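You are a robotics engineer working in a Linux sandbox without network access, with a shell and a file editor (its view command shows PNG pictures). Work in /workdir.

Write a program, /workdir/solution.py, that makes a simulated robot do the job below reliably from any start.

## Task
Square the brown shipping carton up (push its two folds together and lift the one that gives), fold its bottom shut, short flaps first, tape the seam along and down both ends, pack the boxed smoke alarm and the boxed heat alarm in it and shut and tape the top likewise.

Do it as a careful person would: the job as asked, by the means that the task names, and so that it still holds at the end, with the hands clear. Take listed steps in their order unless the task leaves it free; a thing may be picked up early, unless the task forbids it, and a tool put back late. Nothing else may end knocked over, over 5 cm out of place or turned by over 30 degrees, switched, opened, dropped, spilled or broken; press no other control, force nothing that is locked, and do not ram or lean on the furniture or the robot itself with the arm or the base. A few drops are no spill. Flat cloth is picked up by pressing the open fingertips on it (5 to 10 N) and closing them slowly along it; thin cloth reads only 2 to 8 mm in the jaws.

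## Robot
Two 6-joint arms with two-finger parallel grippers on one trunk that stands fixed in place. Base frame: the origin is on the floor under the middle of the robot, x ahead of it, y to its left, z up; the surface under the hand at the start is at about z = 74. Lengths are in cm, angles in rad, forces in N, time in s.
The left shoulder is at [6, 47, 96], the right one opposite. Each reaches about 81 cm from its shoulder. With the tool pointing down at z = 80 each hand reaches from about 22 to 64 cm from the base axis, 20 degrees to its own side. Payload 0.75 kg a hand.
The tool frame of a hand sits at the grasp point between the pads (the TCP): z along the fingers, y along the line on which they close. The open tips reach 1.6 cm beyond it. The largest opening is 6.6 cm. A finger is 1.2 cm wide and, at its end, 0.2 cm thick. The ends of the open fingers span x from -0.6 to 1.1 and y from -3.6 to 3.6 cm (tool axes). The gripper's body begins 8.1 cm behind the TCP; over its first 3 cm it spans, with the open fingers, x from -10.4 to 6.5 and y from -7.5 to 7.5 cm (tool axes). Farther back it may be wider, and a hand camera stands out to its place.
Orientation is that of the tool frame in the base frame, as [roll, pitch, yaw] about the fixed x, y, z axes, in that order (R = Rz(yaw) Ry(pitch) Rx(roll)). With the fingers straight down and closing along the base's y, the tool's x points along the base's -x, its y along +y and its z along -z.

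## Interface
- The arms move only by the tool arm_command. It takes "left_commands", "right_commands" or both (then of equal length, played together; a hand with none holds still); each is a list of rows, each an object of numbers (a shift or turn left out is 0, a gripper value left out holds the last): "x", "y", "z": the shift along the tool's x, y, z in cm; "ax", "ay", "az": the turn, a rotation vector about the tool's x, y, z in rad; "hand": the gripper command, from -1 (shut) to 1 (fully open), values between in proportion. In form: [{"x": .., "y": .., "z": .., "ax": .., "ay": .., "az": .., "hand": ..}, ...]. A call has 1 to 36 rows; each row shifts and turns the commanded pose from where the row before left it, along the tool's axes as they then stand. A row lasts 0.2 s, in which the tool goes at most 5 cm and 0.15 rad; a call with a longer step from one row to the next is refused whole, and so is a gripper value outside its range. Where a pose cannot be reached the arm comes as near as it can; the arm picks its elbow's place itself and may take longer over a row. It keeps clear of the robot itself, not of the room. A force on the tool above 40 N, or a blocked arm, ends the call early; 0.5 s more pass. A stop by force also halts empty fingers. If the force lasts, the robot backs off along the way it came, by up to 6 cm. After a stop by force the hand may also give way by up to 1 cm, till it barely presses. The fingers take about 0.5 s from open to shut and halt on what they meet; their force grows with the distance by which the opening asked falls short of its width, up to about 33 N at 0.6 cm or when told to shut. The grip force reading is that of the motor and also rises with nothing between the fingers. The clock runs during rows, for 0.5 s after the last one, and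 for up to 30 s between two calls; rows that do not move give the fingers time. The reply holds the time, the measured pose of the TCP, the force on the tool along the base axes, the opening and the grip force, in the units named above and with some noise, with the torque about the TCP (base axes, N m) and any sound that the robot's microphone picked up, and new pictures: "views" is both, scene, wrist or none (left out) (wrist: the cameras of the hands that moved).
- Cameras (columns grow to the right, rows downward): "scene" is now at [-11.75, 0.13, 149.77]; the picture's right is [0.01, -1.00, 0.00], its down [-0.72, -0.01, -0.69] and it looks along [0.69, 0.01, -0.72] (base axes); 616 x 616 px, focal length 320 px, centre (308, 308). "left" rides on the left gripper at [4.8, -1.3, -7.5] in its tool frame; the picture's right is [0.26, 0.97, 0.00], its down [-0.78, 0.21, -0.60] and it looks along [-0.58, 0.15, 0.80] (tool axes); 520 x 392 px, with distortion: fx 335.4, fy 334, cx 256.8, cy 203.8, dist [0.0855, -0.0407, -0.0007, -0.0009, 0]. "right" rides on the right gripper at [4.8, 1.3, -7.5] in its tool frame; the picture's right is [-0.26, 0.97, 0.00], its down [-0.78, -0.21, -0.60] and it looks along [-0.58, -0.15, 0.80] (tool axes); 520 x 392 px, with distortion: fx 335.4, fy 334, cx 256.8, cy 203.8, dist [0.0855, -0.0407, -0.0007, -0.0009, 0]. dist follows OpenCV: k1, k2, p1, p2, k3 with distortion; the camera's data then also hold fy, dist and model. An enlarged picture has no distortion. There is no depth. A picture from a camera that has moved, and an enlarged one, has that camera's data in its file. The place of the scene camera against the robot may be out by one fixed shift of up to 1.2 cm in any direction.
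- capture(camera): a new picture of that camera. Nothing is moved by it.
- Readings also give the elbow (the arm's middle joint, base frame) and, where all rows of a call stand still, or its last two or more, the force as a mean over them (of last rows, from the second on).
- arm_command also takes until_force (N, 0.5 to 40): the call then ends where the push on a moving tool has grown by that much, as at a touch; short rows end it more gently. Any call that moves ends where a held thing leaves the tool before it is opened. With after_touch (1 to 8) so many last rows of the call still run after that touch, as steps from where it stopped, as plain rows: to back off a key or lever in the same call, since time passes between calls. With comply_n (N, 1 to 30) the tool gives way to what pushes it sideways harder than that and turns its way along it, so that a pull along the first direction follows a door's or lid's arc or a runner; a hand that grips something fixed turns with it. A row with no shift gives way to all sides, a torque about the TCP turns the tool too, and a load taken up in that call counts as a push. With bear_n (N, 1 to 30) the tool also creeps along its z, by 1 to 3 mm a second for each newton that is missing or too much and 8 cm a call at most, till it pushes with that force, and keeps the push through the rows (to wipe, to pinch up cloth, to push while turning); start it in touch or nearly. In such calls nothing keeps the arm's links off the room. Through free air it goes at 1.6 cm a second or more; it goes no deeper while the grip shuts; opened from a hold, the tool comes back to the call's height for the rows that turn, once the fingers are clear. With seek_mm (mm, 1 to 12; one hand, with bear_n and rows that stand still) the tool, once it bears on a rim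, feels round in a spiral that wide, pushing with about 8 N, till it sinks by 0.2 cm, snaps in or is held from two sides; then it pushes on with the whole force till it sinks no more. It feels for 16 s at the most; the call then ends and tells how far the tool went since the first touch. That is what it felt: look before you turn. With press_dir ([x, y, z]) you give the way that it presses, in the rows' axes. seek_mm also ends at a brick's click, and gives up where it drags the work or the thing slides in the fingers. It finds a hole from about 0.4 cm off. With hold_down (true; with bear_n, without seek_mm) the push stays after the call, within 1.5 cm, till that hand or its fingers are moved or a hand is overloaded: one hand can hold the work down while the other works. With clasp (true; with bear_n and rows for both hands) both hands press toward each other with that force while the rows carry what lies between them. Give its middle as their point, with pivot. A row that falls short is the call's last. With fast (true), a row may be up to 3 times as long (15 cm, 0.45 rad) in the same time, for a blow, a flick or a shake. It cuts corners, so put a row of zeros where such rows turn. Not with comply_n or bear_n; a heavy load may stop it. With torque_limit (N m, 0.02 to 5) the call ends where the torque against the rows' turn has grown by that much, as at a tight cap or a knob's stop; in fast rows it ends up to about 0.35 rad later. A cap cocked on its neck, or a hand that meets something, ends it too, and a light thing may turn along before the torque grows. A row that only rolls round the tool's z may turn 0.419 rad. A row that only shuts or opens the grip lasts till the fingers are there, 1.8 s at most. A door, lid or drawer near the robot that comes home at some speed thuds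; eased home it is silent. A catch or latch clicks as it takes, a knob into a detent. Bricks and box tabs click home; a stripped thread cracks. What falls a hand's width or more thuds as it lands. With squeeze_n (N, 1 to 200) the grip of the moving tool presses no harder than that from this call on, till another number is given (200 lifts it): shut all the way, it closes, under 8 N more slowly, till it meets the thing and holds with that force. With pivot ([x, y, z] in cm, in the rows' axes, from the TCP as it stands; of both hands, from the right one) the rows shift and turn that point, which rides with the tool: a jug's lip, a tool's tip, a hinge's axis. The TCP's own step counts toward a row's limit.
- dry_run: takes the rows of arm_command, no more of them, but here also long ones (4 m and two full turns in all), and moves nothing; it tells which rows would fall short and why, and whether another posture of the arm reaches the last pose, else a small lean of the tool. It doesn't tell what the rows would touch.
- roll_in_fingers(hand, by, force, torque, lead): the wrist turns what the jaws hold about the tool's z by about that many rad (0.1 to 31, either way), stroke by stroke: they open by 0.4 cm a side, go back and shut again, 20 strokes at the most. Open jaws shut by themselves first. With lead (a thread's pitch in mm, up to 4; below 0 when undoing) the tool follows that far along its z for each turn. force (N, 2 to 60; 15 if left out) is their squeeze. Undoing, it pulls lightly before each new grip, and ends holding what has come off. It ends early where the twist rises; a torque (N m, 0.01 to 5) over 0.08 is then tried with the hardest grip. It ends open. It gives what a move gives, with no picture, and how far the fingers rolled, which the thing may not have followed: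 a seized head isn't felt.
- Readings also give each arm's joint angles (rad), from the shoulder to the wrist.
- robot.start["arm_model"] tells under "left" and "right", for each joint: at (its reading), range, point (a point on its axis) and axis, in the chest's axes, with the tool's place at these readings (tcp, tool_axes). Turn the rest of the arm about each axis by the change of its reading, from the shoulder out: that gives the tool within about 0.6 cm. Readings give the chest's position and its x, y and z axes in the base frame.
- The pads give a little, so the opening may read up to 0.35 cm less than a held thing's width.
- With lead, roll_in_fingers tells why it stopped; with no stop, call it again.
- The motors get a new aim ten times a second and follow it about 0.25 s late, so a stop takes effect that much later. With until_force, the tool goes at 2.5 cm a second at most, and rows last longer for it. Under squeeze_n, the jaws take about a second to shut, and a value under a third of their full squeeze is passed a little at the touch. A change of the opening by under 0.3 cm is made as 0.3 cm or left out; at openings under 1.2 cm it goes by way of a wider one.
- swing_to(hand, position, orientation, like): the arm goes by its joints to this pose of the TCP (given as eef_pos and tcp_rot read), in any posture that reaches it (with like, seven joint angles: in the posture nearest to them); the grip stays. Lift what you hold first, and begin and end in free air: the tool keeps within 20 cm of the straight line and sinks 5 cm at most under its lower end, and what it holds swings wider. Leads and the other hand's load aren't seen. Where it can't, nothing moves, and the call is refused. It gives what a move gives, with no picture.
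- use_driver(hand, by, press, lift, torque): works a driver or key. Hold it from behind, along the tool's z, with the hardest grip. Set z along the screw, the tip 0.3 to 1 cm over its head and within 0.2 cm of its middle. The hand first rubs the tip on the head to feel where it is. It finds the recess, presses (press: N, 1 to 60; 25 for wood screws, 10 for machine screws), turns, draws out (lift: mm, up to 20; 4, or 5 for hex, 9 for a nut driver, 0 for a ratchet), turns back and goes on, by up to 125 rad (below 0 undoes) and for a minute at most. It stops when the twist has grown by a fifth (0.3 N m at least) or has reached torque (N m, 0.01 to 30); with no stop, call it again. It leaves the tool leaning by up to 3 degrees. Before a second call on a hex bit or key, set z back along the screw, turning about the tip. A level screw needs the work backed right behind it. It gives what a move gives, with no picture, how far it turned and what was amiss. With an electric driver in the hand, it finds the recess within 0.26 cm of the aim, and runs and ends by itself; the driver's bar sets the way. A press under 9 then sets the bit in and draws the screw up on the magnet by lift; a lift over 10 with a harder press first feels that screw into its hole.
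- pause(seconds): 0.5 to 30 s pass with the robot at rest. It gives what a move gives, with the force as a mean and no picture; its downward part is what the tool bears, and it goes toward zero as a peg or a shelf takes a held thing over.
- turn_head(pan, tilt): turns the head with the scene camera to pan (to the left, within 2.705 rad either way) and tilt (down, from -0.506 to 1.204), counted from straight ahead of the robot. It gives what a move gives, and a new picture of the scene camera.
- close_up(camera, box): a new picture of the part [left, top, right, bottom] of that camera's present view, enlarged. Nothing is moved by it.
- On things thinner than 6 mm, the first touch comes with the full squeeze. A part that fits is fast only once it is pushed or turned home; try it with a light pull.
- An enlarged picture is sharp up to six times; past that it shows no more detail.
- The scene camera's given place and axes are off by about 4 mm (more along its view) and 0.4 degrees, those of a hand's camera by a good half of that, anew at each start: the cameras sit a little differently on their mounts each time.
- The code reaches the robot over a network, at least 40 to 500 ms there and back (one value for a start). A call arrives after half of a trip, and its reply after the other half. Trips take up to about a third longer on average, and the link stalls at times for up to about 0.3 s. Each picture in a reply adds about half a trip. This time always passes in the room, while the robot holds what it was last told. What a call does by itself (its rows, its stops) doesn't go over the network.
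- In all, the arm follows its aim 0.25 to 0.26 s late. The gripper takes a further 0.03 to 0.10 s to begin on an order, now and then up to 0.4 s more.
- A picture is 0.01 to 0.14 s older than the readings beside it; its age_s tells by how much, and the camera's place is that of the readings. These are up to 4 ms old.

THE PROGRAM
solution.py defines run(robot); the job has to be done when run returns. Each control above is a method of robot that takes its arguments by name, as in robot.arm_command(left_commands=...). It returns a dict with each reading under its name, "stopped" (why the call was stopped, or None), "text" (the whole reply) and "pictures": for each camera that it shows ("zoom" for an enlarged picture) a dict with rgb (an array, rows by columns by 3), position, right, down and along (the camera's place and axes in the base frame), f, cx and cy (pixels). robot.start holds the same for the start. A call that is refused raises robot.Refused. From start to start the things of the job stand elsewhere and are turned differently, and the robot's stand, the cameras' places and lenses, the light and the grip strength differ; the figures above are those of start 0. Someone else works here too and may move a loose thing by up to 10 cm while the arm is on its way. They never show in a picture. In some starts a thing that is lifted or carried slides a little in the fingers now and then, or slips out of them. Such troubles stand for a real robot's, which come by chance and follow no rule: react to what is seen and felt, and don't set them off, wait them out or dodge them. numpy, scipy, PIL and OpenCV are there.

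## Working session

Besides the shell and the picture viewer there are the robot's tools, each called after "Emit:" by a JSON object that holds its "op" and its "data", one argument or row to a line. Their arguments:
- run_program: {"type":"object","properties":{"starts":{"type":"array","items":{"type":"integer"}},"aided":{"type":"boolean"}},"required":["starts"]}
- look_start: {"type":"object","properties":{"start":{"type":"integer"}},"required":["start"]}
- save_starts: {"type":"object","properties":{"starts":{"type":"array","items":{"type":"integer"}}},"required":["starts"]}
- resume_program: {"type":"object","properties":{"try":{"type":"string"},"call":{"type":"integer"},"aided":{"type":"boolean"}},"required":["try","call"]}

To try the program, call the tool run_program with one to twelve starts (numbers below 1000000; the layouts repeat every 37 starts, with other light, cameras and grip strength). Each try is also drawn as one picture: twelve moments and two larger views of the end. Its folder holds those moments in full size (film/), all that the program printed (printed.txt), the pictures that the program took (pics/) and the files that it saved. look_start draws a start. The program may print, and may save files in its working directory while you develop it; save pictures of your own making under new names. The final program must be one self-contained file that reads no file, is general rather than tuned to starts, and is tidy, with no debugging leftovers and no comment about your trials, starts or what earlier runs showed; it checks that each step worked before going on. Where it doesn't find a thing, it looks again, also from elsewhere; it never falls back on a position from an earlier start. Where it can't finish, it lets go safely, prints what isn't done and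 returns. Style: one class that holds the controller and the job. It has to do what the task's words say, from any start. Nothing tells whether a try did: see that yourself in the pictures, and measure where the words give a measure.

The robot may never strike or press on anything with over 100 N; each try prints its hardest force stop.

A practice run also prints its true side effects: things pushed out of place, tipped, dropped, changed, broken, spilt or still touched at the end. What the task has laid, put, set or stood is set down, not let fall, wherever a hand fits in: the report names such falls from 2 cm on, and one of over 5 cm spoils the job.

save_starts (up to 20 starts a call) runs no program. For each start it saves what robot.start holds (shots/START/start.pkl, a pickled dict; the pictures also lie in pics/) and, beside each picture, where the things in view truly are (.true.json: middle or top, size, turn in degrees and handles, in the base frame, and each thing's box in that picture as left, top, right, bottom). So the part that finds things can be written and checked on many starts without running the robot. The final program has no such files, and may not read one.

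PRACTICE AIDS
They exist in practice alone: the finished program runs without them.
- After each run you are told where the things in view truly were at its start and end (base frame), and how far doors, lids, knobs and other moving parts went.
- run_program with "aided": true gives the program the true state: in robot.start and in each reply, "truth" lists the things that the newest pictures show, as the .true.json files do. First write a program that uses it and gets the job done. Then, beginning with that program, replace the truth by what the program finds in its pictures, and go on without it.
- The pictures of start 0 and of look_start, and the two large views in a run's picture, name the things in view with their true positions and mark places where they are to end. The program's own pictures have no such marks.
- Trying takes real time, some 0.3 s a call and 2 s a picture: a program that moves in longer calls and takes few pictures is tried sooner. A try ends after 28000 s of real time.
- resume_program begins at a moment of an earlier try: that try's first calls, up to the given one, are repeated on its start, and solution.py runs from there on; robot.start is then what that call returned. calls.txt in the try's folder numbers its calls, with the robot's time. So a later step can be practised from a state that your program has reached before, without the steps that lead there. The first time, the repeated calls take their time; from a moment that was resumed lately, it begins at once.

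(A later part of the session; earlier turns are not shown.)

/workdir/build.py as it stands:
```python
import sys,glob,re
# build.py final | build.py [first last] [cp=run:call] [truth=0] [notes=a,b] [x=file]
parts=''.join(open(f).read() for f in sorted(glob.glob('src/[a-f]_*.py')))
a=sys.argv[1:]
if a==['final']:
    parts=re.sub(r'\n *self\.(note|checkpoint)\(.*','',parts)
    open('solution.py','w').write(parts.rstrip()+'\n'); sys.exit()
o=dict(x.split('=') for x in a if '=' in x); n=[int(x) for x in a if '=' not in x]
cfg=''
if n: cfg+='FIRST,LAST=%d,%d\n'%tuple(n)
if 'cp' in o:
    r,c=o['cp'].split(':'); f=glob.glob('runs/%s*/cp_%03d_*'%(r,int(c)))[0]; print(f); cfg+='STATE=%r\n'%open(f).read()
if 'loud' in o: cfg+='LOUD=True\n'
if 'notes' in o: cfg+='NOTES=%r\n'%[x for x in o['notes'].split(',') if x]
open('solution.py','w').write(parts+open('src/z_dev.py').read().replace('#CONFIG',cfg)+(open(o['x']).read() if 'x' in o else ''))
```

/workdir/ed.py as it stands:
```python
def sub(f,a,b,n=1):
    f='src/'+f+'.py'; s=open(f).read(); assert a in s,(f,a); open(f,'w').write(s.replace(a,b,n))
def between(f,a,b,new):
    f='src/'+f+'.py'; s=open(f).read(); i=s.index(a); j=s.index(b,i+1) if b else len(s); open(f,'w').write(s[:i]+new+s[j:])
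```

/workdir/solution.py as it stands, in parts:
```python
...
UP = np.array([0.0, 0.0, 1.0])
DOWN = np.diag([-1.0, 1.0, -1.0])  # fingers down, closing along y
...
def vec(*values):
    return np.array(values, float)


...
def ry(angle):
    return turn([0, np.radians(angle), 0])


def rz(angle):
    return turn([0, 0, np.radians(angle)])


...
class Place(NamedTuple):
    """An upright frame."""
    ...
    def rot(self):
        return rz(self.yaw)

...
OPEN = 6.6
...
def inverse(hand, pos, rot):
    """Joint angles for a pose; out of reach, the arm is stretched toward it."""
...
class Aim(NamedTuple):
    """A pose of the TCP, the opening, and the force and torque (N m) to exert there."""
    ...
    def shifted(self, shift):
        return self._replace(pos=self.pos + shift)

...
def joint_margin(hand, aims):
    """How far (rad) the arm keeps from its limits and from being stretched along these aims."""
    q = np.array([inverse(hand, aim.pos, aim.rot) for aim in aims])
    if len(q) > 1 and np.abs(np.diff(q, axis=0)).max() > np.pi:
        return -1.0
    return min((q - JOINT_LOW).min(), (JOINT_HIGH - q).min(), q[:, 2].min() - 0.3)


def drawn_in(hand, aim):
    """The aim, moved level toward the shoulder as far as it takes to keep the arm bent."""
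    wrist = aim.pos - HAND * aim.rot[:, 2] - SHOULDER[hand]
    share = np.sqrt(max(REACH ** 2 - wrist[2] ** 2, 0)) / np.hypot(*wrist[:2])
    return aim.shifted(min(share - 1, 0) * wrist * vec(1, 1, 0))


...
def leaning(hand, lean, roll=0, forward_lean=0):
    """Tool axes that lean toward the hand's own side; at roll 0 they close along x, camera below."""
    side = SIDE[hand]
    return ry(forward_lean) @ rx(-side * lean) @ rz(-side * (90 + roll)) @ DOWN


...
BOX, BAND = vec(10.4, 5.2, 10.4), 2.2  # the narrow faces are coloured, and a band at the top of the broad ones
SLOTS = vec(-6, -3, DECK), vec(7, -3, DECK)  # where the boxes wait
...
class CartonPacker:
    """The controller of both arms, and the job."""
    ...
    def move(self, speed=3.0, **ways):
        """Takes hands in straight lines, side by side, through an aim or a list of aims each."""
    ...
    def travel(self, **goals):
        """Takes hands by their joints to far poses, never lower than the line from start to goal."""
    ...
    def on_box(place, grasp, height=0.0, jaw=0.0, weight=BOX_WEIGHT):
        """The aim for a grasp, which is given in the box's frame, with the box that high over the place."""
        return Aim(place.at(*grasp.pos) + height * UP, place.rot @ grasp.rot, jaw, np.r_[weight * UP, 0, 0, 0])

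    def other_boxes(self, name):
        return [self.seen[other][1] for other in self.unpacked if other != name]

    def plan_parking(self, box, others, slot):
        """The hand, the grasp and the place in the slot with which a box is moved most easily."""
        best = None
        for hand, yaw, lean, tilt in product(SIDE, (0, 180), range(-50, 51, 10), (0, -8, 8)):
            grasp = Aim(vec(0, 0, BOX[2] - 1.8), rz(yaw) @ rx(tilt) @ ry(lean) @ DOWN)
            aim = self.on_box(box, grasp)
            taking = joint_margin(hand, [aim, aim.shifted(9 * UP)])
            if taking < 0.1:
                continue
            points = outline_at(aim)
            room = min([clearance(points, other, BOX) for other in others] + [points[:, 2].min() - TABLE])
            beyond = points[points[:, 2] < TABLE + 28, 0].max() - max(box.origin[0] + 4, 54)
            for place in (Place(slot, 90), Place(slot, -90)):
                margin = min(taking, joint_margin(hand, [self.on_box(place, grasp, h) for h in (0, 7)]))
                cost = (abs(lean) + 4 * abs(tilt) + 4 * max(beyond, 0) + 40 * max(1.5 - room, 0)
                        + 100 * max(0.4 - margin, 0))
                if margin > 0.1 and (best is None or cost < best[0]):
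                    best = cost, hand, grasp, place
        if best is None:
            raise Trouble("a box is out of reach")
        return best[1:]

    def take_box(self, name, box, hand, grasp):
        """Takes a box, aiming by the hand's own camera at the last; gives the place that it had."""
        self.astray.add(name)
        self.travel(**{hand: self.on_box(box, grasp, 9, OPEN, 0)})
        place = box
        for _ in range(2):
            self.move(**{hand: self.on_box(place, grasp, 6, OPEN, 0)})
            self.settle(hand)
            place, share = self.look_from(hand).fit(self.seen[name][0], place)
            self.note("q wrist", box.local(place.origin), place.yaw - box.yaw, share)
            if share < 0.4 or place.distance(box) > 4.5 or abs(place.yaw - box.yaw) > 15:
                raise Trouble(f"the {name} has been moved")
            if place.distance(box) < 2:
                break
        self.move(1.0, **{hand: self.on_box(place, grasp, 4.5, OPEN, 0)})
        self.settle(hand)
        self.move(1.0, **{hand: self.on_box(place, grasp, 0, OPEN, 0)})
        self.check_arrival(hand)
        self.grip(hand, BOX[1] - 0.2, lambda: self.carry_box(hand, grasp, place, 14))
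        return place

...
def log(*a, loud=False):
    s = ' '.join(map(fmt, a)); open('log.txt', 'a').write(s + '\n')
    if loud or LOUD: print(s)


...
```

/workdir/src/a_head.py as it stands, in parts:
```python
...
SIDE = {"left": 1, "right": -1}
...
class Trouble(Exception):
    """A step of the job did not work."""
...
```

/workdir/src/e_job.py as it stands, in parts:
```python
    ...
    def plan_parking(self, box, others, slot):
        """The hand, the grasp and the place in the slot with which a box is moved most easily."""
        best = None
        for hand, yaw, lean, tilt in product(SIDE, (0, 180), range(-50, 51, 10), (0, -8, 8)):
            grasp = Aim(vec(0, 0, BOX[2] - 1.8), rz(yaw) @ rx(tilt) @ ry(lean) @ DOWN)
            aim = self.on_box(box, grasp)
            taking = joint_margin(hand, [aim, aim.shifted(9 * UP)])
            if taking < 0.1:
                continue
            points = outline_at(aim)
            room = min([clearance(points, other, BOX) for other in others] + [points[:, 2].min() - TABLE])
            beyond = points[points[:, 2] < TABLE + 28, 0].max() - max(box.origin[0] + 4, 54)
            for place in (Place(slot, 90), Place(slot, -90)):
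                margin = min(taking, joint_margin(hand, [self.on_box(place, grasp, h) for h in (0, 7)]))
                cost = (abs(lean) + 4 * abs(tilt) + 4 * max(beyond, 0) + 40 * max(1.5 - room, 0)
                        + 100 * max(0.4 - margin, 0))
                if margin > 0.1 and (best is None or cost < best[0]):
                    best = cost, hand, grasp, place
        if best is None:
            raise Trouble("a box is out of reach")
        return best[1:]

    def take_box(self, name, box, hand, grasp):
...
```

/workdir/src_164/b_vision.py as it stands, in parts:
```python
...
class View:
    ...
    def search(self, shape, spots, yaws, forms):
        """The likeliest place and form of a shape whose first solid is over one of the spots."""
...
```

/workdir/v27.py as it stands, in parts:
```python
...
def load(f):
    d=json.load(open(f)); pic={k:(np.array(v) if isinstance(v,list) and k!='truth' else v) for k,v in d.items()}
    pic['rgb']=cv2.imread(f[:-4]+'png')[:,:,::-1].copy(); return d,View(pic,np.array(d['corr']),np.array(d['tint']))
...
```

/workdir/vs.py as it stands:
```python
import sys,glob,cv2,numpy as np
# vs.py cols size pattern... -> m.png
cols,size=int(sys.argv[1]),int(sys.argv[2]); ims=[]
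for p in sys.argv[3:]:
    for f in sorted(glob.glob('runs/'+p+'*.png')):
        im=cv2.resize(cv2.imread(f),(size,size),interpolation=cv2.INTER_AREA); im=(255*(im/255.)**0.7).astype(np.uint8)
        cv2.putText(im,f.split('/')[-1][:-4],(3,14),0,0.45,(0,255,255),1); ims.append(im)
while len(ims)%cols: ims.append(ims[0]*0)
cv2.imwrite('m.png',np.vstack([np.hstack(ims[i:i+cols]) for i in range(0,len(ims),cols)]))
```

```bash
cd /workdir && cat src/b_vision.py
```

```text
# ---------------------------------------------------------------------------- seeing
# A shape is a function of the camera's place in the thing's own frame. It gives, for each
# colour, the convex solids of that colour as sets of points.

def cuboid(xs, ys, zs):
    return np.array(list(product(xs, ys, zs)), float)


SHUT_FINGERS = np.vstack([cuboid((-0.35, 0.35), (-0.1, 0.1), [1.6]), cuboid((-1.5, 1.5), (-1.35, 1.35), [-1.5])])

BOX_SPOTS = np.vstack([cuboid(range(-14, 18, 2), range(-24, 24, 2), [DECK]),
                       cuboid(range(20, 72, 2), range(-44, 42, 2), [TABLE])])
GUN_SPOTS = cuboid(range(20, 64, 2), range(-80, -20, 2), [TABLE])

HAND_VIEW = [0, 0, 520, 392]  # all of a hand camera's picture
SEEN_TIP = vec(0, 0, 1.25)  # where a picture shows them to end
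CAMERA_PLAY = vec(0.8, 0.8, 0.8, 0.006, 0.006, 0.006)  # how far the camera may be off (cm, rad) ...
JOINT_PLAY = np.radians([0.5, 0.3, 0.4, 2, 2, 2])  # ... and the joints
# Where the fingertips are shown: x, distance to either side, z, lean and forward lean.
POSTURES = ((28, 30, 102, 0, 10), (26, 14, 94, 0, 25), (34, 12, 96, 0, 15), (36, 6, 92, 45, -5),
            (38, 8, 94, 50, -15), (26, 6, 98, 60, 20), (26, 26, 102, 60, 25), (38, 28, 92, 40, 35),
            (36, 30, 94, 35, -20), (26, 30, 102, 25, -10))


def box_shape(colour, band):
    x, y, z = BOX / vec(2, 2, 1)

    def shape(eye):
        sides = [cuboid([end], (-y, y), (0, z)) for end in (-x, x) if eye[0] / end > 1]
        return {colour: [cuboid((-x, x), (-y, y), (z - band, z))] + sides}
    return shape


def fallen_box_shape(colour):
    """A box on one of its broad faces, its top toward y."""
    x, z, y = BOX / vec(2, 1, 2)

    def shape(eye):
        sides = [cuboid([end], (-y, y), (0, z)) for end in (-x, x) if eye[0] / end > 1]
        sides += [cuboid((-x, x), [end], (0, z)) for end in (-y, y) if eye[1] / end > 1]
        return {colour: [cuboid((-x, x), (y - BAND, y), [z])] + sides, "white": [cuboid((-x, x), (-y, y - BAND), [z])]}
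    return shape


def cylinder(x, y, radius, zs):
    return np.array([(x + radius * cos(a), y + radius * sin(a), z) for z in zs for a in range(0, 360, 15)])


def gun_shape(eye):
    handle = np.array([(x, -1.69 + 1.2 * cos(a), 2.9 + 1.8 * sin(a))
                       for x in (-15.35, -2.2) for a in range(0, 360, 30)])
    roll, roller = cylinder(3.8, 0.92, 5.35, (0.55, 5.35)), cylinder(*GUN_ROLLER[:2], 1.1, (0.55, 5.35))
    if abs(unit(eye)[2]) < 0.3:  # edge on
        return {"handle": [handle], "tape": [np.vstack([roll, roller])]}
    return {"handle": [handle], "roll": [roll]}


def flipped_gun_shape(eye):
    """The gun upside down, with its side plate over the roll."""
    shape = {colour: [solid * vec(1, -1, -1) + 2 * GUN_MIDDLE for solid in solids]
             for colour, solids in gun_shape(UP).items()}
    return {**shape, "white": [np.array([(14, 5, 5.7), (6.2, -2.4, 5.7), (-3.5, -1.8, 5.7), (-3.5, 3.6, 5.7)])]}


def standing_gun_shape(rot, height):
    """The gun on the rim of its roll and the end of its handle; it is turned by `rot`, its middle that high."""
    solids = {**gun_shape(UP), "tape": [cylinder(*GUN_ROLLER[:2], 1.1, (0.55, 5.35))]}
    shape = {colour: [(solid - GUN_MIDDLE) @ rot.T + height * UP] for colour, (solid,) in solids.items()}
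    return lambda eye: shape


STANDING_GUNS = standing_gun_shape(ry(-20.4) @ rx(-90), 4.9), standing_gun_shape(ry(-6.4) @ rx(90), 4.6)


def tube_shape(eye, angle):
    """The carton lying on a long wall, its short walls at that angle; flat, it has its middle at the origin."""
    angle = np.clip(angle, 0, 135)
    wall, out = WIDTH * vec(cos(angle), sin(angle)), BOARD * vec(-sin(angle), cos(angle))
    left, right, lift = vec(0, BOARD), vec(LENGTH, BOARD), vec(0, BOARD)
    section = [left - lift, right - lift, right - out, right + wall - out,
               right + wall + lift, left + wall + lift, left + wall + out, left + out]
    return {"card": [np.array([(x, FLAT / 2 - across, z) for across, z in section for x in (-TUBE / 2, TUBE / 2)])]}


def carton_shape(eye, bend, hinges):
    """The standing carton, its upper long flaps bent inward by that angle."""
    bend = np.clip(bend, -25, 90)
    rim = FLANK - FLAP * sin(bend)
    return {"card": [np.vstack([cuboid((-FLANK, FLANK), (-END, END), (TABLE - hinges, 1.2 * BOARD)),
                                cuboid((-rim, rim), (BOARD - END, END - BOARD), [BOARD + FLAP * cos(bend)])])]}


def tints(rgb):
    """Brightness, redness and yellowness of each pixel; shadows change only the first."""
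    red, green, blue = cv2.split(np.log(cv2.GaussianBlur(rgb.astype(np.float32), (0, 0), 0.9) + 4))
    return np.dstack([np.maximum(red, blue), red - green, green - blue])


class View:
    """A picture from a camera whose place and axes are put right by `correction`."""

    def __init__(self, picture, correction, table_tint=np.zeros(3)):
        self.picture, self.tint = picture, tints(picture["rgb"]) - table_tint.astype(np.float32)
        self.correct(correction)
        light, red, yellow = cv2.split(self.tint)
        grey = np.clip(-5 * (red + yellow + 0.1), 0, 1) * (red > -0.35)
        doubt = 1 - grey * np.clip(0.1 - light, 0.6, 0.9)  # grey may be the robot, in front of the thing
        deck = self.mask([cuboid((0, DECK_EDGE), (-70, 70), [DECK])], 0, light.shape[::-1])
        glare = np.where(yellow < -0.12, np.interp(light, [-1.2, -0.3, 0.2], [-1, 0, 0.2]), -1)

        def evidence(excess):
            excess = np.clip(excess, -1, 1)
            return np.where(excess < 0, excess * doubt, excess)

        is_red, is_tape = (red - 0.6 * yellow - 0.3) / 0.15, np.minimum(yellow - 0.22, red - 0.15) / 0.06
        is_card = np.minimum((red + 0.6 * yellow - 0.06) / 0.03, -is_red)
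        self.evidence = {"card": np.where(deck, -0.1, evidence(is_card)),
                         "red": np.maximum(evidence(is_red), glare),
                         "blue": np.maximum(evidence((-red - 0.3) / 0.1), glare),
                         "white": np.minimum(2 * grey - 1, np.clip(5 * (light + 0.6), -1, 1)),
                         "handle": evidence(is_red),
                         "tape": evidence(is_tape),
                         "roll": evidence(np.maximum(is_red, is_tape)),
                         "dark": np.clip(np.minimum(-5 * (light + 0.95), 8 * (red + 0.4)), -1, 1)}

    def correct(self, correction):
        self.position = self.picture["position"] + correction[:3]
        self.axes = turn(correction[3:]) @ np.array([self.picture[axis] for axis in ("right", "down", "along")])

    def pixels(self, points):
        seen = (points - self.position) @ self.axes.T
        return self.picture["f"] * seen[..., :2] / seen[..., 2:] + vec(self.picture["cx"], self.picture["cy"])

    def scale(self, point):
        """Pixels to the centimetre at that point."""
        return self.picture["f"] / ((point - self.position) @ self.axes[2])

    def sample(self, layer, points):
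        columns, rows = np.clip(self.pixels(points), 0, vec(*layer.shape[1::-1]) - 1).astype(int).T
        return layer[rows, columns]

    def mask(self, solids, corner, size):
        mask = np.zeros(size[::-1], np.uint8)
        for solid in solids:
            pixels = np.clip(self.pixels(solid) - corner - 0.5, -1e4, 1e4)
            outline = cv2.convexHull(np.round(16 * pixels).astype(np.int32))
            cv2.fillConvexPoly(mask, outline, 1, shift=4)
        return mask

    def cover(self, shape, place, *form):
        """The evidence within a shape's outline, roughly in square centimetres and as a share of it."""
        total, area, rot = 0.0, 1.0, place.rot
        for colour, solids in shape(place.local(self.position), *form).items():
            layer, solids = self.evidence[colour], [place.origin + solid @ rot.T for solid in solids]
            pixels = self.pixels(np.vstack(solids))
            low = np.clip(pixels.min(axis=0).astype(int) - 1, 0, np.array(layer.shape[::-1]) - 1)
            high = np.clip(pixels.max(axis=0).astype(int) + 2, low + 1, layer.shape[::-1])
            mask = self.mask(solids, low, high - low)
            total += float((layer[low[1]:high[1], low[0]:high[0]] * mask).sum())
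            area += cv2.countNonZero(mask)
        return total * ((self.position[2] - TABLE) / self.picture["f"]) ** 2, total / area

    def climb(self, shape, posed, count):
        """The values near zero at which `posed` puts the shape over the most evidence."""
        values = np.zeros(count)
        for size in (2, -0.6, 0.3):
            simplex = values + size * np.eye(count + 1, count, -1)
            values = minimize(lambda values: -self.cover(shape, *posed(values))[0], values, method="Nelder-Mead",
                              options={"initial_simplex": simplex, "xatol": 0.03, "fatol": 0.3}).x
        return values

    def fit(self, shape, guess, *form):
        """The best place near the guess and the best form, and their share of evidence."""
        def posed(values):
            return (Place(guess.at(*values[:2], 0), guess.yaw + 4 * values[2]), *(form + 4 * values[3:]))

        best = posed(self.climb(shape, posed, 3 + len(form)))
        return (*best, self.cover(shape, *best)[1])

    def fit_grasp(self, shape, pose, grasp):
        """How a thing sits between pads that close along its y, and the share of evidence."""
        def slid(values):
            return Aim(grasp.pos + vec(values[0], 0, values[1]), ry(3 * values[2]) @ grasp.rot)

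        best = slid(self.climb(shape, lambda values: [Frame.held(pose, slid(values))], 3))
        return best, self.cover(shape, Frame.held(pose, best))[1]

    def search(self, shape, spots, yaws, forms):
        """The likeliest place and form of a shape whose first solid is over one of the spots."""
        guesses = []
        for form in forms:
            colour, solids = next(iter(shape(UP, *form).items()))
            middle = solids[0].mean(axis=0)
            layer = cv2.dilate(self.evidence[colour], np.ones((5, 5)))
            guesses += [(Place(spot - rz(yaw) @ (middle * vec(1, 1, 0)), yaw), *form) for yaw in yaws
                        for spot in spots[self.sample(layer, spots + middle[2] * UP) > 0.5]]
        guesses = sorted(guesses, key=lambda guess: -self.cover(shape, *guess)[0])[:5]
        fits = [self.fit(shape, *guess)[:-1] for guess in guesses]
        return max(fits, key=lambda fit: self.cover(shape, *fit)[0], default=None)

    def fingertips(self, pose):
        """The pixel at which the tips of a hand's shut fingers are seen, and how clearly."""
        tip = pose.pos + pose.rot @ TIP
        radius, reach = (int(size * self.scale(tip)) for size in (1.6, 3.5))
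        corner = self.pixels(tip).astype(int) - radius
        disc = cv2.circle(np.zeros((2 * radius + 1,) * 2, np.float32), (radius, radius), radius, 1, -1)
        fingers = self.mask([pose.pos + SHUT_FINGERS @ pose.rot.T], corner, disc.shape)
        template = disc * (fingers - fingers[disc > 0].mean()).astype(np.float32)
        window = cv2.getRectSubPix(self.evidence["dark"], (2 * (radius + reach) + 1,) * 2,
                                   tuple(map(float, corner + radius)))
        _, match, _, found = cv2.minMaxLoc(cv2.matchTemplate(window, template, cv2.TM_CCORR))
        return self.pixels(tip) + found - reach, match / np.abs(template).sum()
```

```bash
cd /workdir && python3 - <<'EOF'
import json,glob
import numpy as np
fs=sorted(glob.glob('runs/172_start172/pics/*zoom.json'))
out=[]
for f in fs:
    d=json.load(open(f)); 
    p=d.get('position') or d.get('pos')
    if p and p[2]<120: out.append(f); print(f,np.round(p,1))
EOF
```

```text
runs/172_start172/pics/071_zoom.json [42.8  9.7 96.1]
runs/172_start172/pics/099_zoom.json [53.   7.2 91.6]
runs/172_start172/pics/124_zoom.json [53.8  6.8 91.8]
runs/172_start172/pics/151_zoom.json [54.7  6.6 91.6]
runs/172_start172/pics/222_zoom.json [63.9  7.  97.4]
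runs/172_start172/pics/490_zoom.json [  5.7  -9.8 103.6]
runs/172_start172/pics/522_zoom.json [ -7.3  -6.7 105.4]
```

```bash
cd /workdir && python3 vs.py 3 480 172_start172/pics/071_zoom 172_start172/pics/099_zoom 172_start172/pics/222_zoom 172_start172/g083 172_start172/g108 172_start172/g074
```

```text
(no output)
```

View /workdir/m.png

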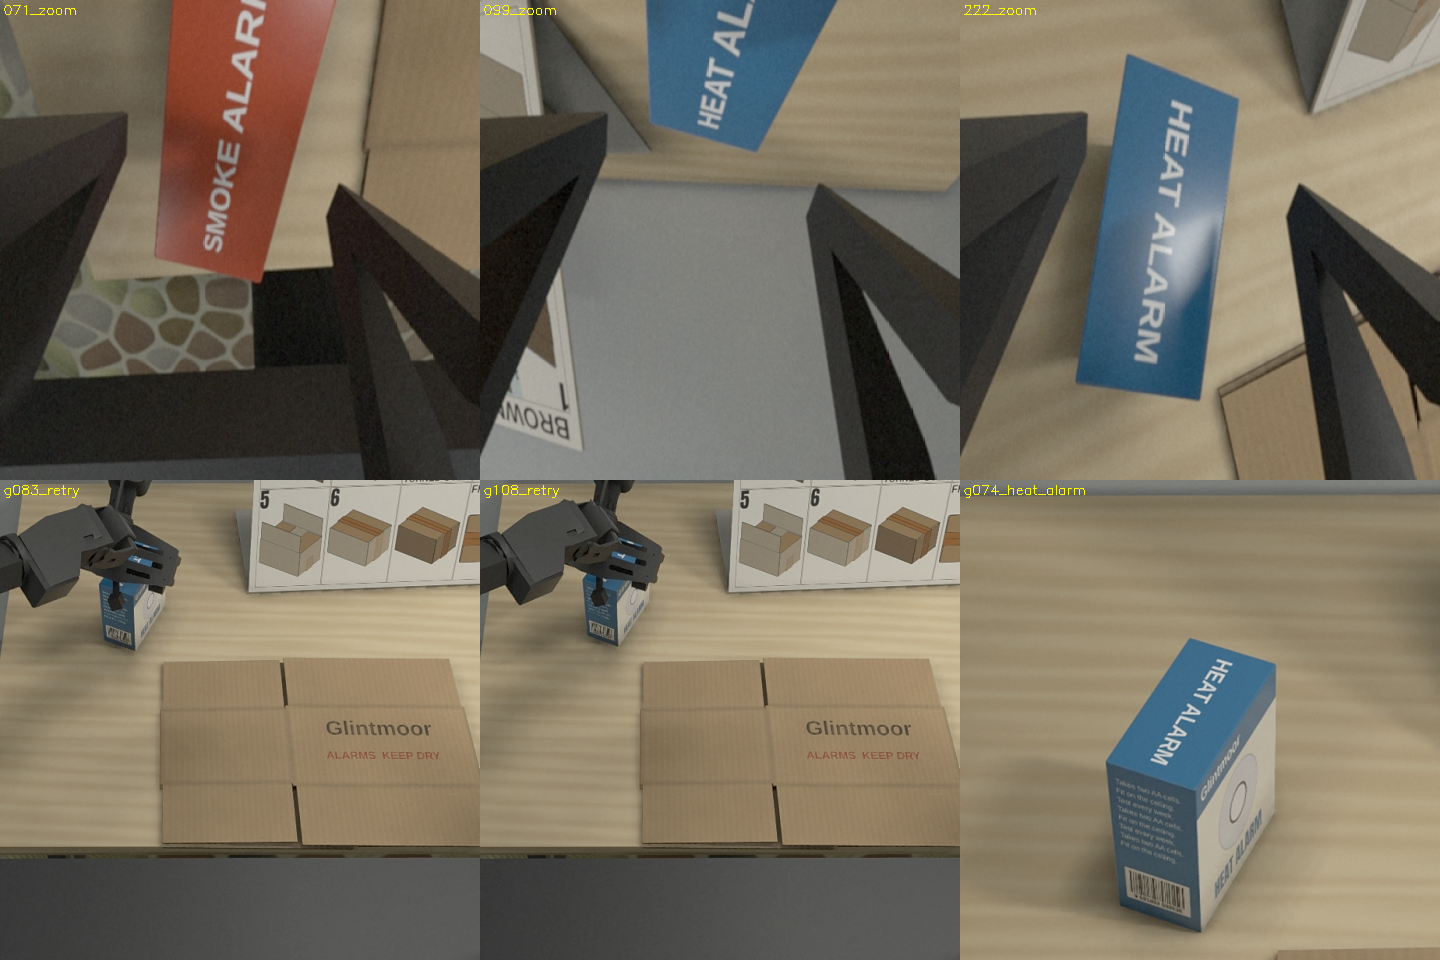

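```bash
cd /workdir && cat > wf.py <<'EOF'
import glob,re,sys,json,numpy as np
n=0; bad=[]
for f in sorted(glob.glob('runs/*/log.txt')):
    run=int(f.split('/')[1].split('_')[0])
    if run<int(sys.argv[1]): continue
    L=open(f).read().split('\n')
    for i,l in enumerate(L):
        if ' q wrist' in l:
            n+=1
            m=re.search(r'\[(.*)\] (\S+) (\S+)',l); v=list(map(float,m[1].split()))
            nxt=L[i+1:i+6]; r=[x for x in nxt if 'retry' in x]
            step=[x for x in L[:i] if x.startswith('==')]
            arr=[x for x in nxt if 'arrival' in x]
            if (r and 'ran into' in r[0]) or abs(v[1])>0.8 or abs(float(m[2]))>5:
                print(f.split('/')[1],l.split()[0],step[-1].split()[3] if step else '',v[:2],m[2],m[3],'|',r[0][:60] if r else '', arr[-1][10:] if r and arr else '')
print(n)
EOF
python3 wf.py 121
```

```text
121_start46 60 1 [0.38, -0.82] -1.29 0.77 |  
123_start37 308 7 [0.38, 0.01] 5.90 0.89 |  
123_start37 336 7 [0.33, 0.07] 6.18 0.92 |  
123_start39 319 7 [0.73, 0.14] 5.87 0.86 |  
123_start39 349 7 [0.5, 0.07] 7.19 0.93 |  
123_start49 36 1 [-0.36, -0.52] -5.83 0.92 |  
123_start49 57 1 [0.65, 0.17] -5.04 0.80 |  
128_start59 36 1 [-0.43, -0.07] 5.58 0.83 |  
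128_start59 59 1 [0.47, -0.14] 6.23 0.56 |  
128_start67 57 1 [-0.34, -0.15] 1.02 0.90 | 67 retry park_boxes the left hand ran into something  |  [ 3 al 1.87 [ 0.33 -0.57  1.75]  
133_start86 36 1 [-0.24, 0.14] -5.39 0.89 |  
133_start86 57 1 [0.18, -0.23] -5.51 0.74 |  
133_start92 334 7 [0.28, 0.87] -2.33 0.93 |  
134_start96 37 1 [-0.65, -0.44] 6.47 0.79 |  
134_start96 59 1 [1.01, -0.06] 7.77 0.52 |  
139_start104 334 7 [-0.03, 0.23] 6.18 0.91 |  
139_start111 338 7 [0.06, 0.15] 5.37 0.89 |  
145_start113 349 7 [0.11, -0.05] 5.61 0.91 |  
146_start111 341 7 [-0.02, 0.07] 6.08 0.89 |  
146_start113 393 7 [-0.13, -0.02] 5.75 0.90 |  
146_start37 310 7 [0.39, 0.02] 6.14 0.89 |  
146_start37 342 7 [0.33, -0.01] 6.12 0.92 |  
146_start39 311 7 [0.63, 0.14] 6.11 0.85 |  
146_start39 342 7 [0.47, 0.1] 7.39 0.93 |  
147_start111 315 7 [0.14, 0.18] 5.56 0.82 |  
147_start113 345 7 [-0.06, -0.02] 5.61 0.91 |  
147_start37 308 7 [0.32, -0.03] 5.87 0.90 |  
147_start37 340 7 [0.26, 0.01] 6.30 0.92 |  
147_start39 322 7 [0.73, 0.13] 5.93 0.85 |  
147_start39 349 7 [0.48, 0.1] 7.47 0.92 |  
148_start107 35 1 [0.72, -0.4] 5.12 0.77 |  
154_start123 55 1 [0.33, -0.08] -5.02 0.74 |  
159_start139 90 1 [-2.98, -0.91] -1.14 0.69 | 91 retry park_boxes the heat alarm has been moved  |  [38.3  val 1.03 [ 0.08 -0.13  1.02]  
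159_start139 113 1 [3.0, 0.9] -1.48 0.69 | 114 retry park_boxes the heat alarm has been moved  |  [38.3 val 0.97 [ 0.23 -0.31  0.89]  
159_start139 136 1 [2.96, 0.91] -1.20 0.70 | 137 retry park_boxes the heat alarm has been moved  |  [38.3 val 1.00 [ 0.22 -0.22  0.95]  
159_start139 159 1 [2.93, 0.92] -1.58 0.70 |  
159_start144 61 1 [0.6, -0.53] 5.22 0.82 |  
160_start139 113  [-2.76, -1.01] 0.76 0.72 |  
160_start139 116  [-2.14, -0.97] 1.28 0.79 |  
163_start148 318 7 [0.26, -0.07] 5.70 0.90 |  
163_start148 349 7 [0.09, -0.06] 5.83 0.92 |  
163_start150 366 7 [0.22, 0.12] 6.39 0.90 |  
163_start150 396 7 [0.14, 0.21] 6.87 0.93 |  
163_start159 58 1 [-0.6, -0.14] 5.33 0.80 |  
165_start170 62 1 [0.62, -0.17] 5.63 0.78 |  
169_start170 61  [0.53, -0.21] 5.49 0.78 |  
170_start170 61  [0.62, -0.18] 5.84 0.79 | 69 retry park_boxes a thing slipped out of the fingers  |  [ al 0.32 [-0.03 -0.29  0.13]  
170_start170 91  [0.52, -0.16] 5.38 0.79 |  
171_start36 128  [-0.18, 0.44] -6.70 0.66 |  
172_start170 59 1 [0.46, -0.2] 5.25 0.80 |  
172_start172 80 1 [1.2, 0.76] 5.53 0.76 | 83 retry park_boxes the left hand ran into something  |  [38 al 2.89 [ 0.62 -0.51  2.78]  
172_start172 102 1 [-1.23, -0.79] 5.68 0.76 | 108 retry park_boxes the left hand ran into something  |  [3 val 2.87 [ 0.49 -0.59  2.76]  
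172_start172 128 1 [-1.14, -0.79] 4.75 0.76 | 131 retry park_boxes the left hand ran into something  |  [3 val 2.90 [ 0.59 -0.48  2.8 ]  
172_start178 341 7 [0.73, 0.41] 5.11 0.92 |  
172_start181 36 1 [0.34, -0.48] 3.17 0.85 | 44 retry park_boxes the left hand ran into something  |  wal al 1.99 [ 0.49 -0.29  1.9 ]  
672
```

```bash
cd /workdir && cat > q5.py <<'EOF'
import numpy as np,sys
from solution import *
from multiprocessing import Pool
np.set_printoptions(precision=2, suppress=True, linewidth=170)
job=CartonPacker.__new__(CartonPacker)
def f(a):
    x,y=a; s=''
    for yaw in range(0,180,15):
        try:
            h,g,p=job.plan_parking(Place(vec(x,y,74),yaw),[Place(SLOTS[0],90)],SLOTS[1])
            lean=np.degrees(np.arccos(-g.rot[2,2])); below=g.rot[2,0]<0
            c='%d'%round(lean/10)
            s+=('abcdef'[int(c)] if below else c) if h=='left' else 'R'
        except Trouble: s+='.'
    return s
ys=(-6,0,6,12,20,28)
with Pool(8) as P:
    for x in (52,56,59,61,63,65,68):
        print(x,*P.map(f,[(x,y) for y in ys]),sep='  ')
EOF
nproc; time python3 q5.py
```

```text
2
52  RRRRRRRReeeR  eRRRRReddddd  dd1RRdccccdd  1110001bbbb1  000000000000  000000000000
56  RRRRRRRR...R  eRRRRRReedee  de...ddddddd  ddd11bccccc1  1100000bbbbb  000000000000
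59  RRRRRRR....R  .RRRR...eee4  ee....eedddd  dde..ddddddd  111c11c1c1cc  0000000000bb
61  RRRRRR......  ............  e......eedde  dee...dddddd  ddd1.1dccccd  1111101111bb
63  RRRRR.......  ............  e.......eeee  de.....edddd  dddd..cddddd  111c111cc1cc
65  ..RR........  ............  .........ee.  ee.....eeede  dde...eedddd  ddddc.cddddd
68  ............  ............  ............  .........eee  dee....eeddd  dddd...edddd
real	0m7.865s
user	0m14.030s
sys	0m0.240s
```

```bash
cd /workdir && cat > mv.py <<'EOF'
import glob,re,sys,json,numpy as np
seen=set(); starts=set()
for f in sorted(glob.glob('runs/*/log.txt')):
    run=int(f.split('/')[1].split('_')[0]); st=f.split('/')[1].split('start')[1]
    if run<100: continue
    L=open(f).read().split('\n')
    if any('taping the top' in l for l in L): starts.add(st)
    for i,l in enumerate(L):
        m=re.search(r'retry (\S+) the (.*) has been moved',l)
        if m and (st,m[2]) not in seen:
            seen.add((st,m[2]))
            a=[x for x in L[:i] if 'seen '+m[2] in x][-1:]; b=[x for x in L[i:] if 'seen '+m[2] in x][:1]
            p=lambda x:re.search(r'\(.*?\)',x[0])[0] if x else ''
            print(f.split('/')[1],l.split()[0],m[1],m[2],p(a),p(b))
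print(len(starts))
EOF
python3 mv.py
```

```text
100_start15 173 tape carton (41.6 -16.8 94.8|55) (39.6 -18.3 94.8|54)
102_start1 302 pack_box heat alarm (-1.3 -0.1 83.3|90) (-1.3 -0.1 83.3|90)
119_start30 79 park_boxes heat alarm (43.1 9.2 74.0|94) (49.5 0.8 74.0|-21)
159_start139 91 park_boxes heat alarm (45.3 10.6 74.0|-17) (45.3 10.6 74.0|163)
144
```

```bash
cd /workdir && cat > e32.py <<'EOF'
import sys; sys.path.insert(0,'/workdir')
from ed import *
sub('e_job', '''    def other_boxes(self, name):
''', '''    def before_box(self, place, grasp, height):
        """The open hand drawn back from a grasp along its fingers, until it is that much higher."""
        aim = self.on_box(place, grasp, 0, OPEN, 0)
        return aim.shifted(height * aim.rot[:, 2] / aim.rot[2, 2])

    def other_boxes(self, name):
''')
sub('e_job', '''            taking = joint_margin(hand, [aim, aim.shifted(9 * UP)])
''', '''            taking = joint_margin(hand, [self.before_box(box, grasp, 9), aim, drawn_in(hand, aim.shifted(12 * UP))])
''')
sub('e_job', "self.travel(**{hand: self.on_box(box, grasp, 9, OPEN, 0)})", "self.travel(**{hand: self.before_box(box, grasp, 9)})")
sub('e_job', "self.move(**{hand: self.on_box(place, grasp, 6, OPEN, 0)})", "self.move(**{hand: self.before_box(place, grasp, 6)})")
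sub('e_job', "self.move(1.0, **{hand: self.on_box(place, grasp, 4.5, OPEN, 0)})", "self.move(1.0, **{hand: self.before_box(place, grasp, 4.5)})")
sub('e_job', "self.move(1.0, **{hand: self.on_box(place, grasp, 0, OPEN, 0)})", "self.move(1.0, **{hand: self.before_box(place, grasp, 0)})")
EOF
cp -r src src_172 && python3 e32.py && python3 build.py 0 1 notes=x && python3 q5.py && cat > q6.py <<'EOF'
import numpy as np
from solution import *
np.set_printoptions(precision=2, suppress=True, linewidth=170)
job=CartonPacker.__new__(CartonPacker)
for offset,lean in ((0,20),(1.7,0)):
    grasp = Aim(vec(offset, 0, BOX[2] - 1.5), rz(-90) @ leaning("right", lean))
    for s in SLOTS:
        print(lean,s,[round(joint_margin('right',[job.before_box(Place(s,90),grasp,h)]),2) for h in (9,6,4.5,0)],[round(joint_margin('right',[job.on_box(Place(s,90),grasp,h)]),2) for h in (9,14)])
EOF
python3 q6.py
```

```text
52  RRRRRRRReeRR  eRRRRRdddddd  dd111cccccdd  1110001bbbb1  000000000000  000000000000
56  RRRRRRRR...R  eRRRRRReddee  de...ddddddd  11d111ccccc1  1110000bbbbb  000000000000
59  RRRRRRR....R  .RRRR...eee4  ee....dddddd  dde..cdddddd  11111111c1cc  0000000bb0bb
61  RRRRRR......  ............  e......eedde  ded...cddddd  11d111ccc1cd  1111101111bb
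63  RRRRR.......  ............  e.......eeee  de.....edddd  ddd1..1ddddd  111111c1c1cc
65  ..RR........  ............  .........ee.  ee.....eeede  dde...dddddd  dddd111cdddd
68  ............  ............  ............  .........eee  dee....eeddd  dddd...edddd
20 [-6.  -3.  83.3] [np.float64(0.95), np.float64(0.86), np.float64(0.81), np.float64(0.69)] [np.float64(0.97), np.float64(0.97)]
20 [ 7.  -3.  83.3] [np.float64(0.91), np.float64(0.82), np.float64(0.77), np.float64(0.65)] [np.float64(0.93), np.float64(1.0)]
0 [-6.  -3.  83.3] [np.float64(0.63), np.float64(0.73), np.float64(0.77), np.float64(0.77)] [np.float64(0.63), np.float64(0.45)]
0 [ 7.  -3.  83.3] [np.float64(0.66), np.float64(0.76), np.float64(0.81), np.float64(0.82)] [np.float64(0.66), np.float64(0.49)]
```

```bash
cd /workdir && cat > q7.py <<'EOF'
import numpy as np
from solution import *
np.set_printoptions(precision=2, suppress=True, linewidth=170)
job=CartonPacker.__new__(CartonPacker)
for box in (Place(vec(61,0,74),140),Place(vec(60.8,3.9,74),156)):
  for yaw in (0,180):
    for lean in (-60,-50,-40,40,50,60):
        grasp = Aim(vec(0, 0, BOX[2] - 1.8), rz(yaw) @ ry(lean) @ DOWN)
        aim=job.on_box(box,grasp)
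        if aim.rot[0,2]<0: continue
        print(yaw,lean,[inverse('left',a.pos,a.rot) for a in (job.before_box(box,grasp,9),aim,drawn_in('left',aim.shifted(12*UP)))],[round(float(joint_margin('left',[job.on_box(Place(SLOTS[1],y),grasp,h) for h in (0,7)])),2) for y in (90,-90)])
EOF
python3 q7.py
```

```text
0 40 [array([-0.71,  0.67,  1.2 ,  0.01,  0.57,  3.12]), array([-0.71,  1.16,  0.57,  0.01,  0.72,  3.13]), array([-0.71,  0.95,  0.58,  0.01,  0.92,  3.13])] [-0.04, -0.35]
0 50 [array([-0.71,  0.52,  1.56,  0.06,  0.19,  3.08]), array([-0.71,  1.04,  0.88,  0.03,  0.34,  3.11]), array([-0.71,  0.9 ,  0.76,  0.02,  0.61,  3.12])] [-0.08, -0.48]
0 60 [array([-0.71,  0.39,  1.9 ,  3.07,  0.2 ,  0.06]), array([-0.71,  1.01,  1.05,  0.32,  0.03,  2.81]), array([-0.71,  0.82,  1.  ,  0.04,  0.27,  3.1 ])] [-0.03, -0.61]
180 -60 [array([-0.71,  0.39,  1.9 ,  3.07,  0.2 , -3.08]), array([-0.71,  1.01,  1.05,  0.32,  0.03, -0.33]), array([-0.71,  0.82,  1.  ,  0.04,  0.27, -0.04])] [-0.03, -0.61]
180 -50 [array([-0.71,  0.52,  1.56,  0.06,  0.19, -0.06]), array([-0.71,  1.04,  0.88,  0.03,  0.34, -0.03]), array([-0.71,  0.9 ,  0.76,  0.02,  0.61, -0.02])] [-0.08, -0.48]
180 -40 [array([-0.71,  0.67,  1.2 ,  0.01,  0.57, -0.02]), array([-0.71,  1.16,  0.57,  0.01,  0.72, -0.02]), array([-0.71,  0.95,  0.58,  0.01,  0.92, -0.01])] [0.18, -0.35]
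0 40 [array([-0.77,  0.61,  1.31,  0.4 ,  0.59,  2.53]), array([-0.72,  1.02,  0.85,  0.33,  0.63,  2.63]), array([-0.72,  0.91,  0.65,  0.24,  0.92,  2.76])] [-0.04, -0.35]
0 50 [array([-0.81,  0.48,  1.63,  1.  ,  0.35,  1.92]), array([-0.73,  0.96,  1.06,  0.73,  0.36,  2.24]), array([-0.73,  0.79,  0.96,  0.44,  0.59,  2.56])] [-0.08, -0.48]
0 60 [array([-0.88,  0.37,  1.94,  1.95,  0.42,  0.92]), array([-0.75,  0.95,  1.19,  1.64,  0.28,  1.33]), array([-0.75,  0.74,  1.15,  0.91,  0.36,  2.09])] [-0.03, -0.61]
180 -60 [array([-0.88,  0.37,  1.94,  1.95,  0.42, -2.22]), array([-0.75,  0.95,  1.19,  1.64,  0.28, -1.81]), array([-0.75,  0.74,  1.15,  0.91,  0.36, -1.05])] [-0.03, -0.61]
180 -50 [array([-0.81,  0.48,  1.63,  1.  ,  0.35, -1.22]), array([-0.73,  0.96,  1.06,  0.73,  0.36, -0.91]), array([-0.73,  0.79,  0.96,  0.44,  0.59, -0.58])] [-0.08, -0.48]
180 -40 [array([-0.77,  0.61,  1.31,  0.4 ,  0.59, -0.61]), array([-0.72,  1.02,  0.85,  0.33,  0.63, -0.51]), array([-0.72,  0.91,  0.65,  0.24,  0.92, -0.38])] [0.18, -0.35]
```

```bash
cd /workdir && cat > e33.py <<'EOF'
import sys; sys.path.insert(0,'/workdir')
from ed import *
sub('e_job', '''        best = None
        for hand, yaw, lean, tilt in product(SIDE, (0, 180), range(-50, 51, 10), (0, -8, 8)):
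''', '''        plans = []
        for hand, yaw, lean, tilt in product(SIDE, (0, 180), range(-50, 51, 10), (0, -8, 8)):
''')
sub('e_job', "            if taking < 0.1:\n", "            if taking < 0:\n")
sub('e_job', '''                        + 100 * max(0.4 - margin, 0))
                if margin > 0.1 and (best is None or cost < best[0]):
                    best = cost, hand, grasp, place
        if best is None:
            raise Trouble("a box is out of reach")
        return best[1:]
''', '''                        + 100 * max(0.4 - margin, 0) + 500 * (margin < 0.1))
                if margin > 0.02:
                    plans.append((cost, hand, grasp, place))
        if not plans:
            raise Trouble("a box is out of reach")
        return min(plans, key=lambda plan: plan[0])[1:]
''')
EOF
python3 e33.py && python3 build.py 0 1 notes=x && python3 q5.py
```

```text
52  RRRRRRRReeRR  eRRRRRdddddd  dd111cccccdd  1110001bbbb1  000000000000  000000000000
56  RRRRRRRR4fRR  eRRRRRReddee  de2RRddddddd  11d111ccccc1  1110000bbbbb  000000000000
59  RRRRRRR....R  RRRRRR.eeee4  ee....dddddd  dde2.cdddddd  11111111c1cc  0000000bb0bb
61  RRRRRRR....R  .RRRRR..4ee5  ee....4eedde  ded...cddddd  11d111ccc1cd  1111101111bb
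63  RRRRRR......  .RRRR....555  e......eeeee  dee...dedddd  ddd1.11ddddd  111111c1c1cc
65  RRRRR.......  ............  f.......4eee  ee.....eeede  dde3..dddddd  dddd111cdddd
68  .RRR........  ............  ..........f5  e.......eeee  dee....eeddd  dddd...edddd
```

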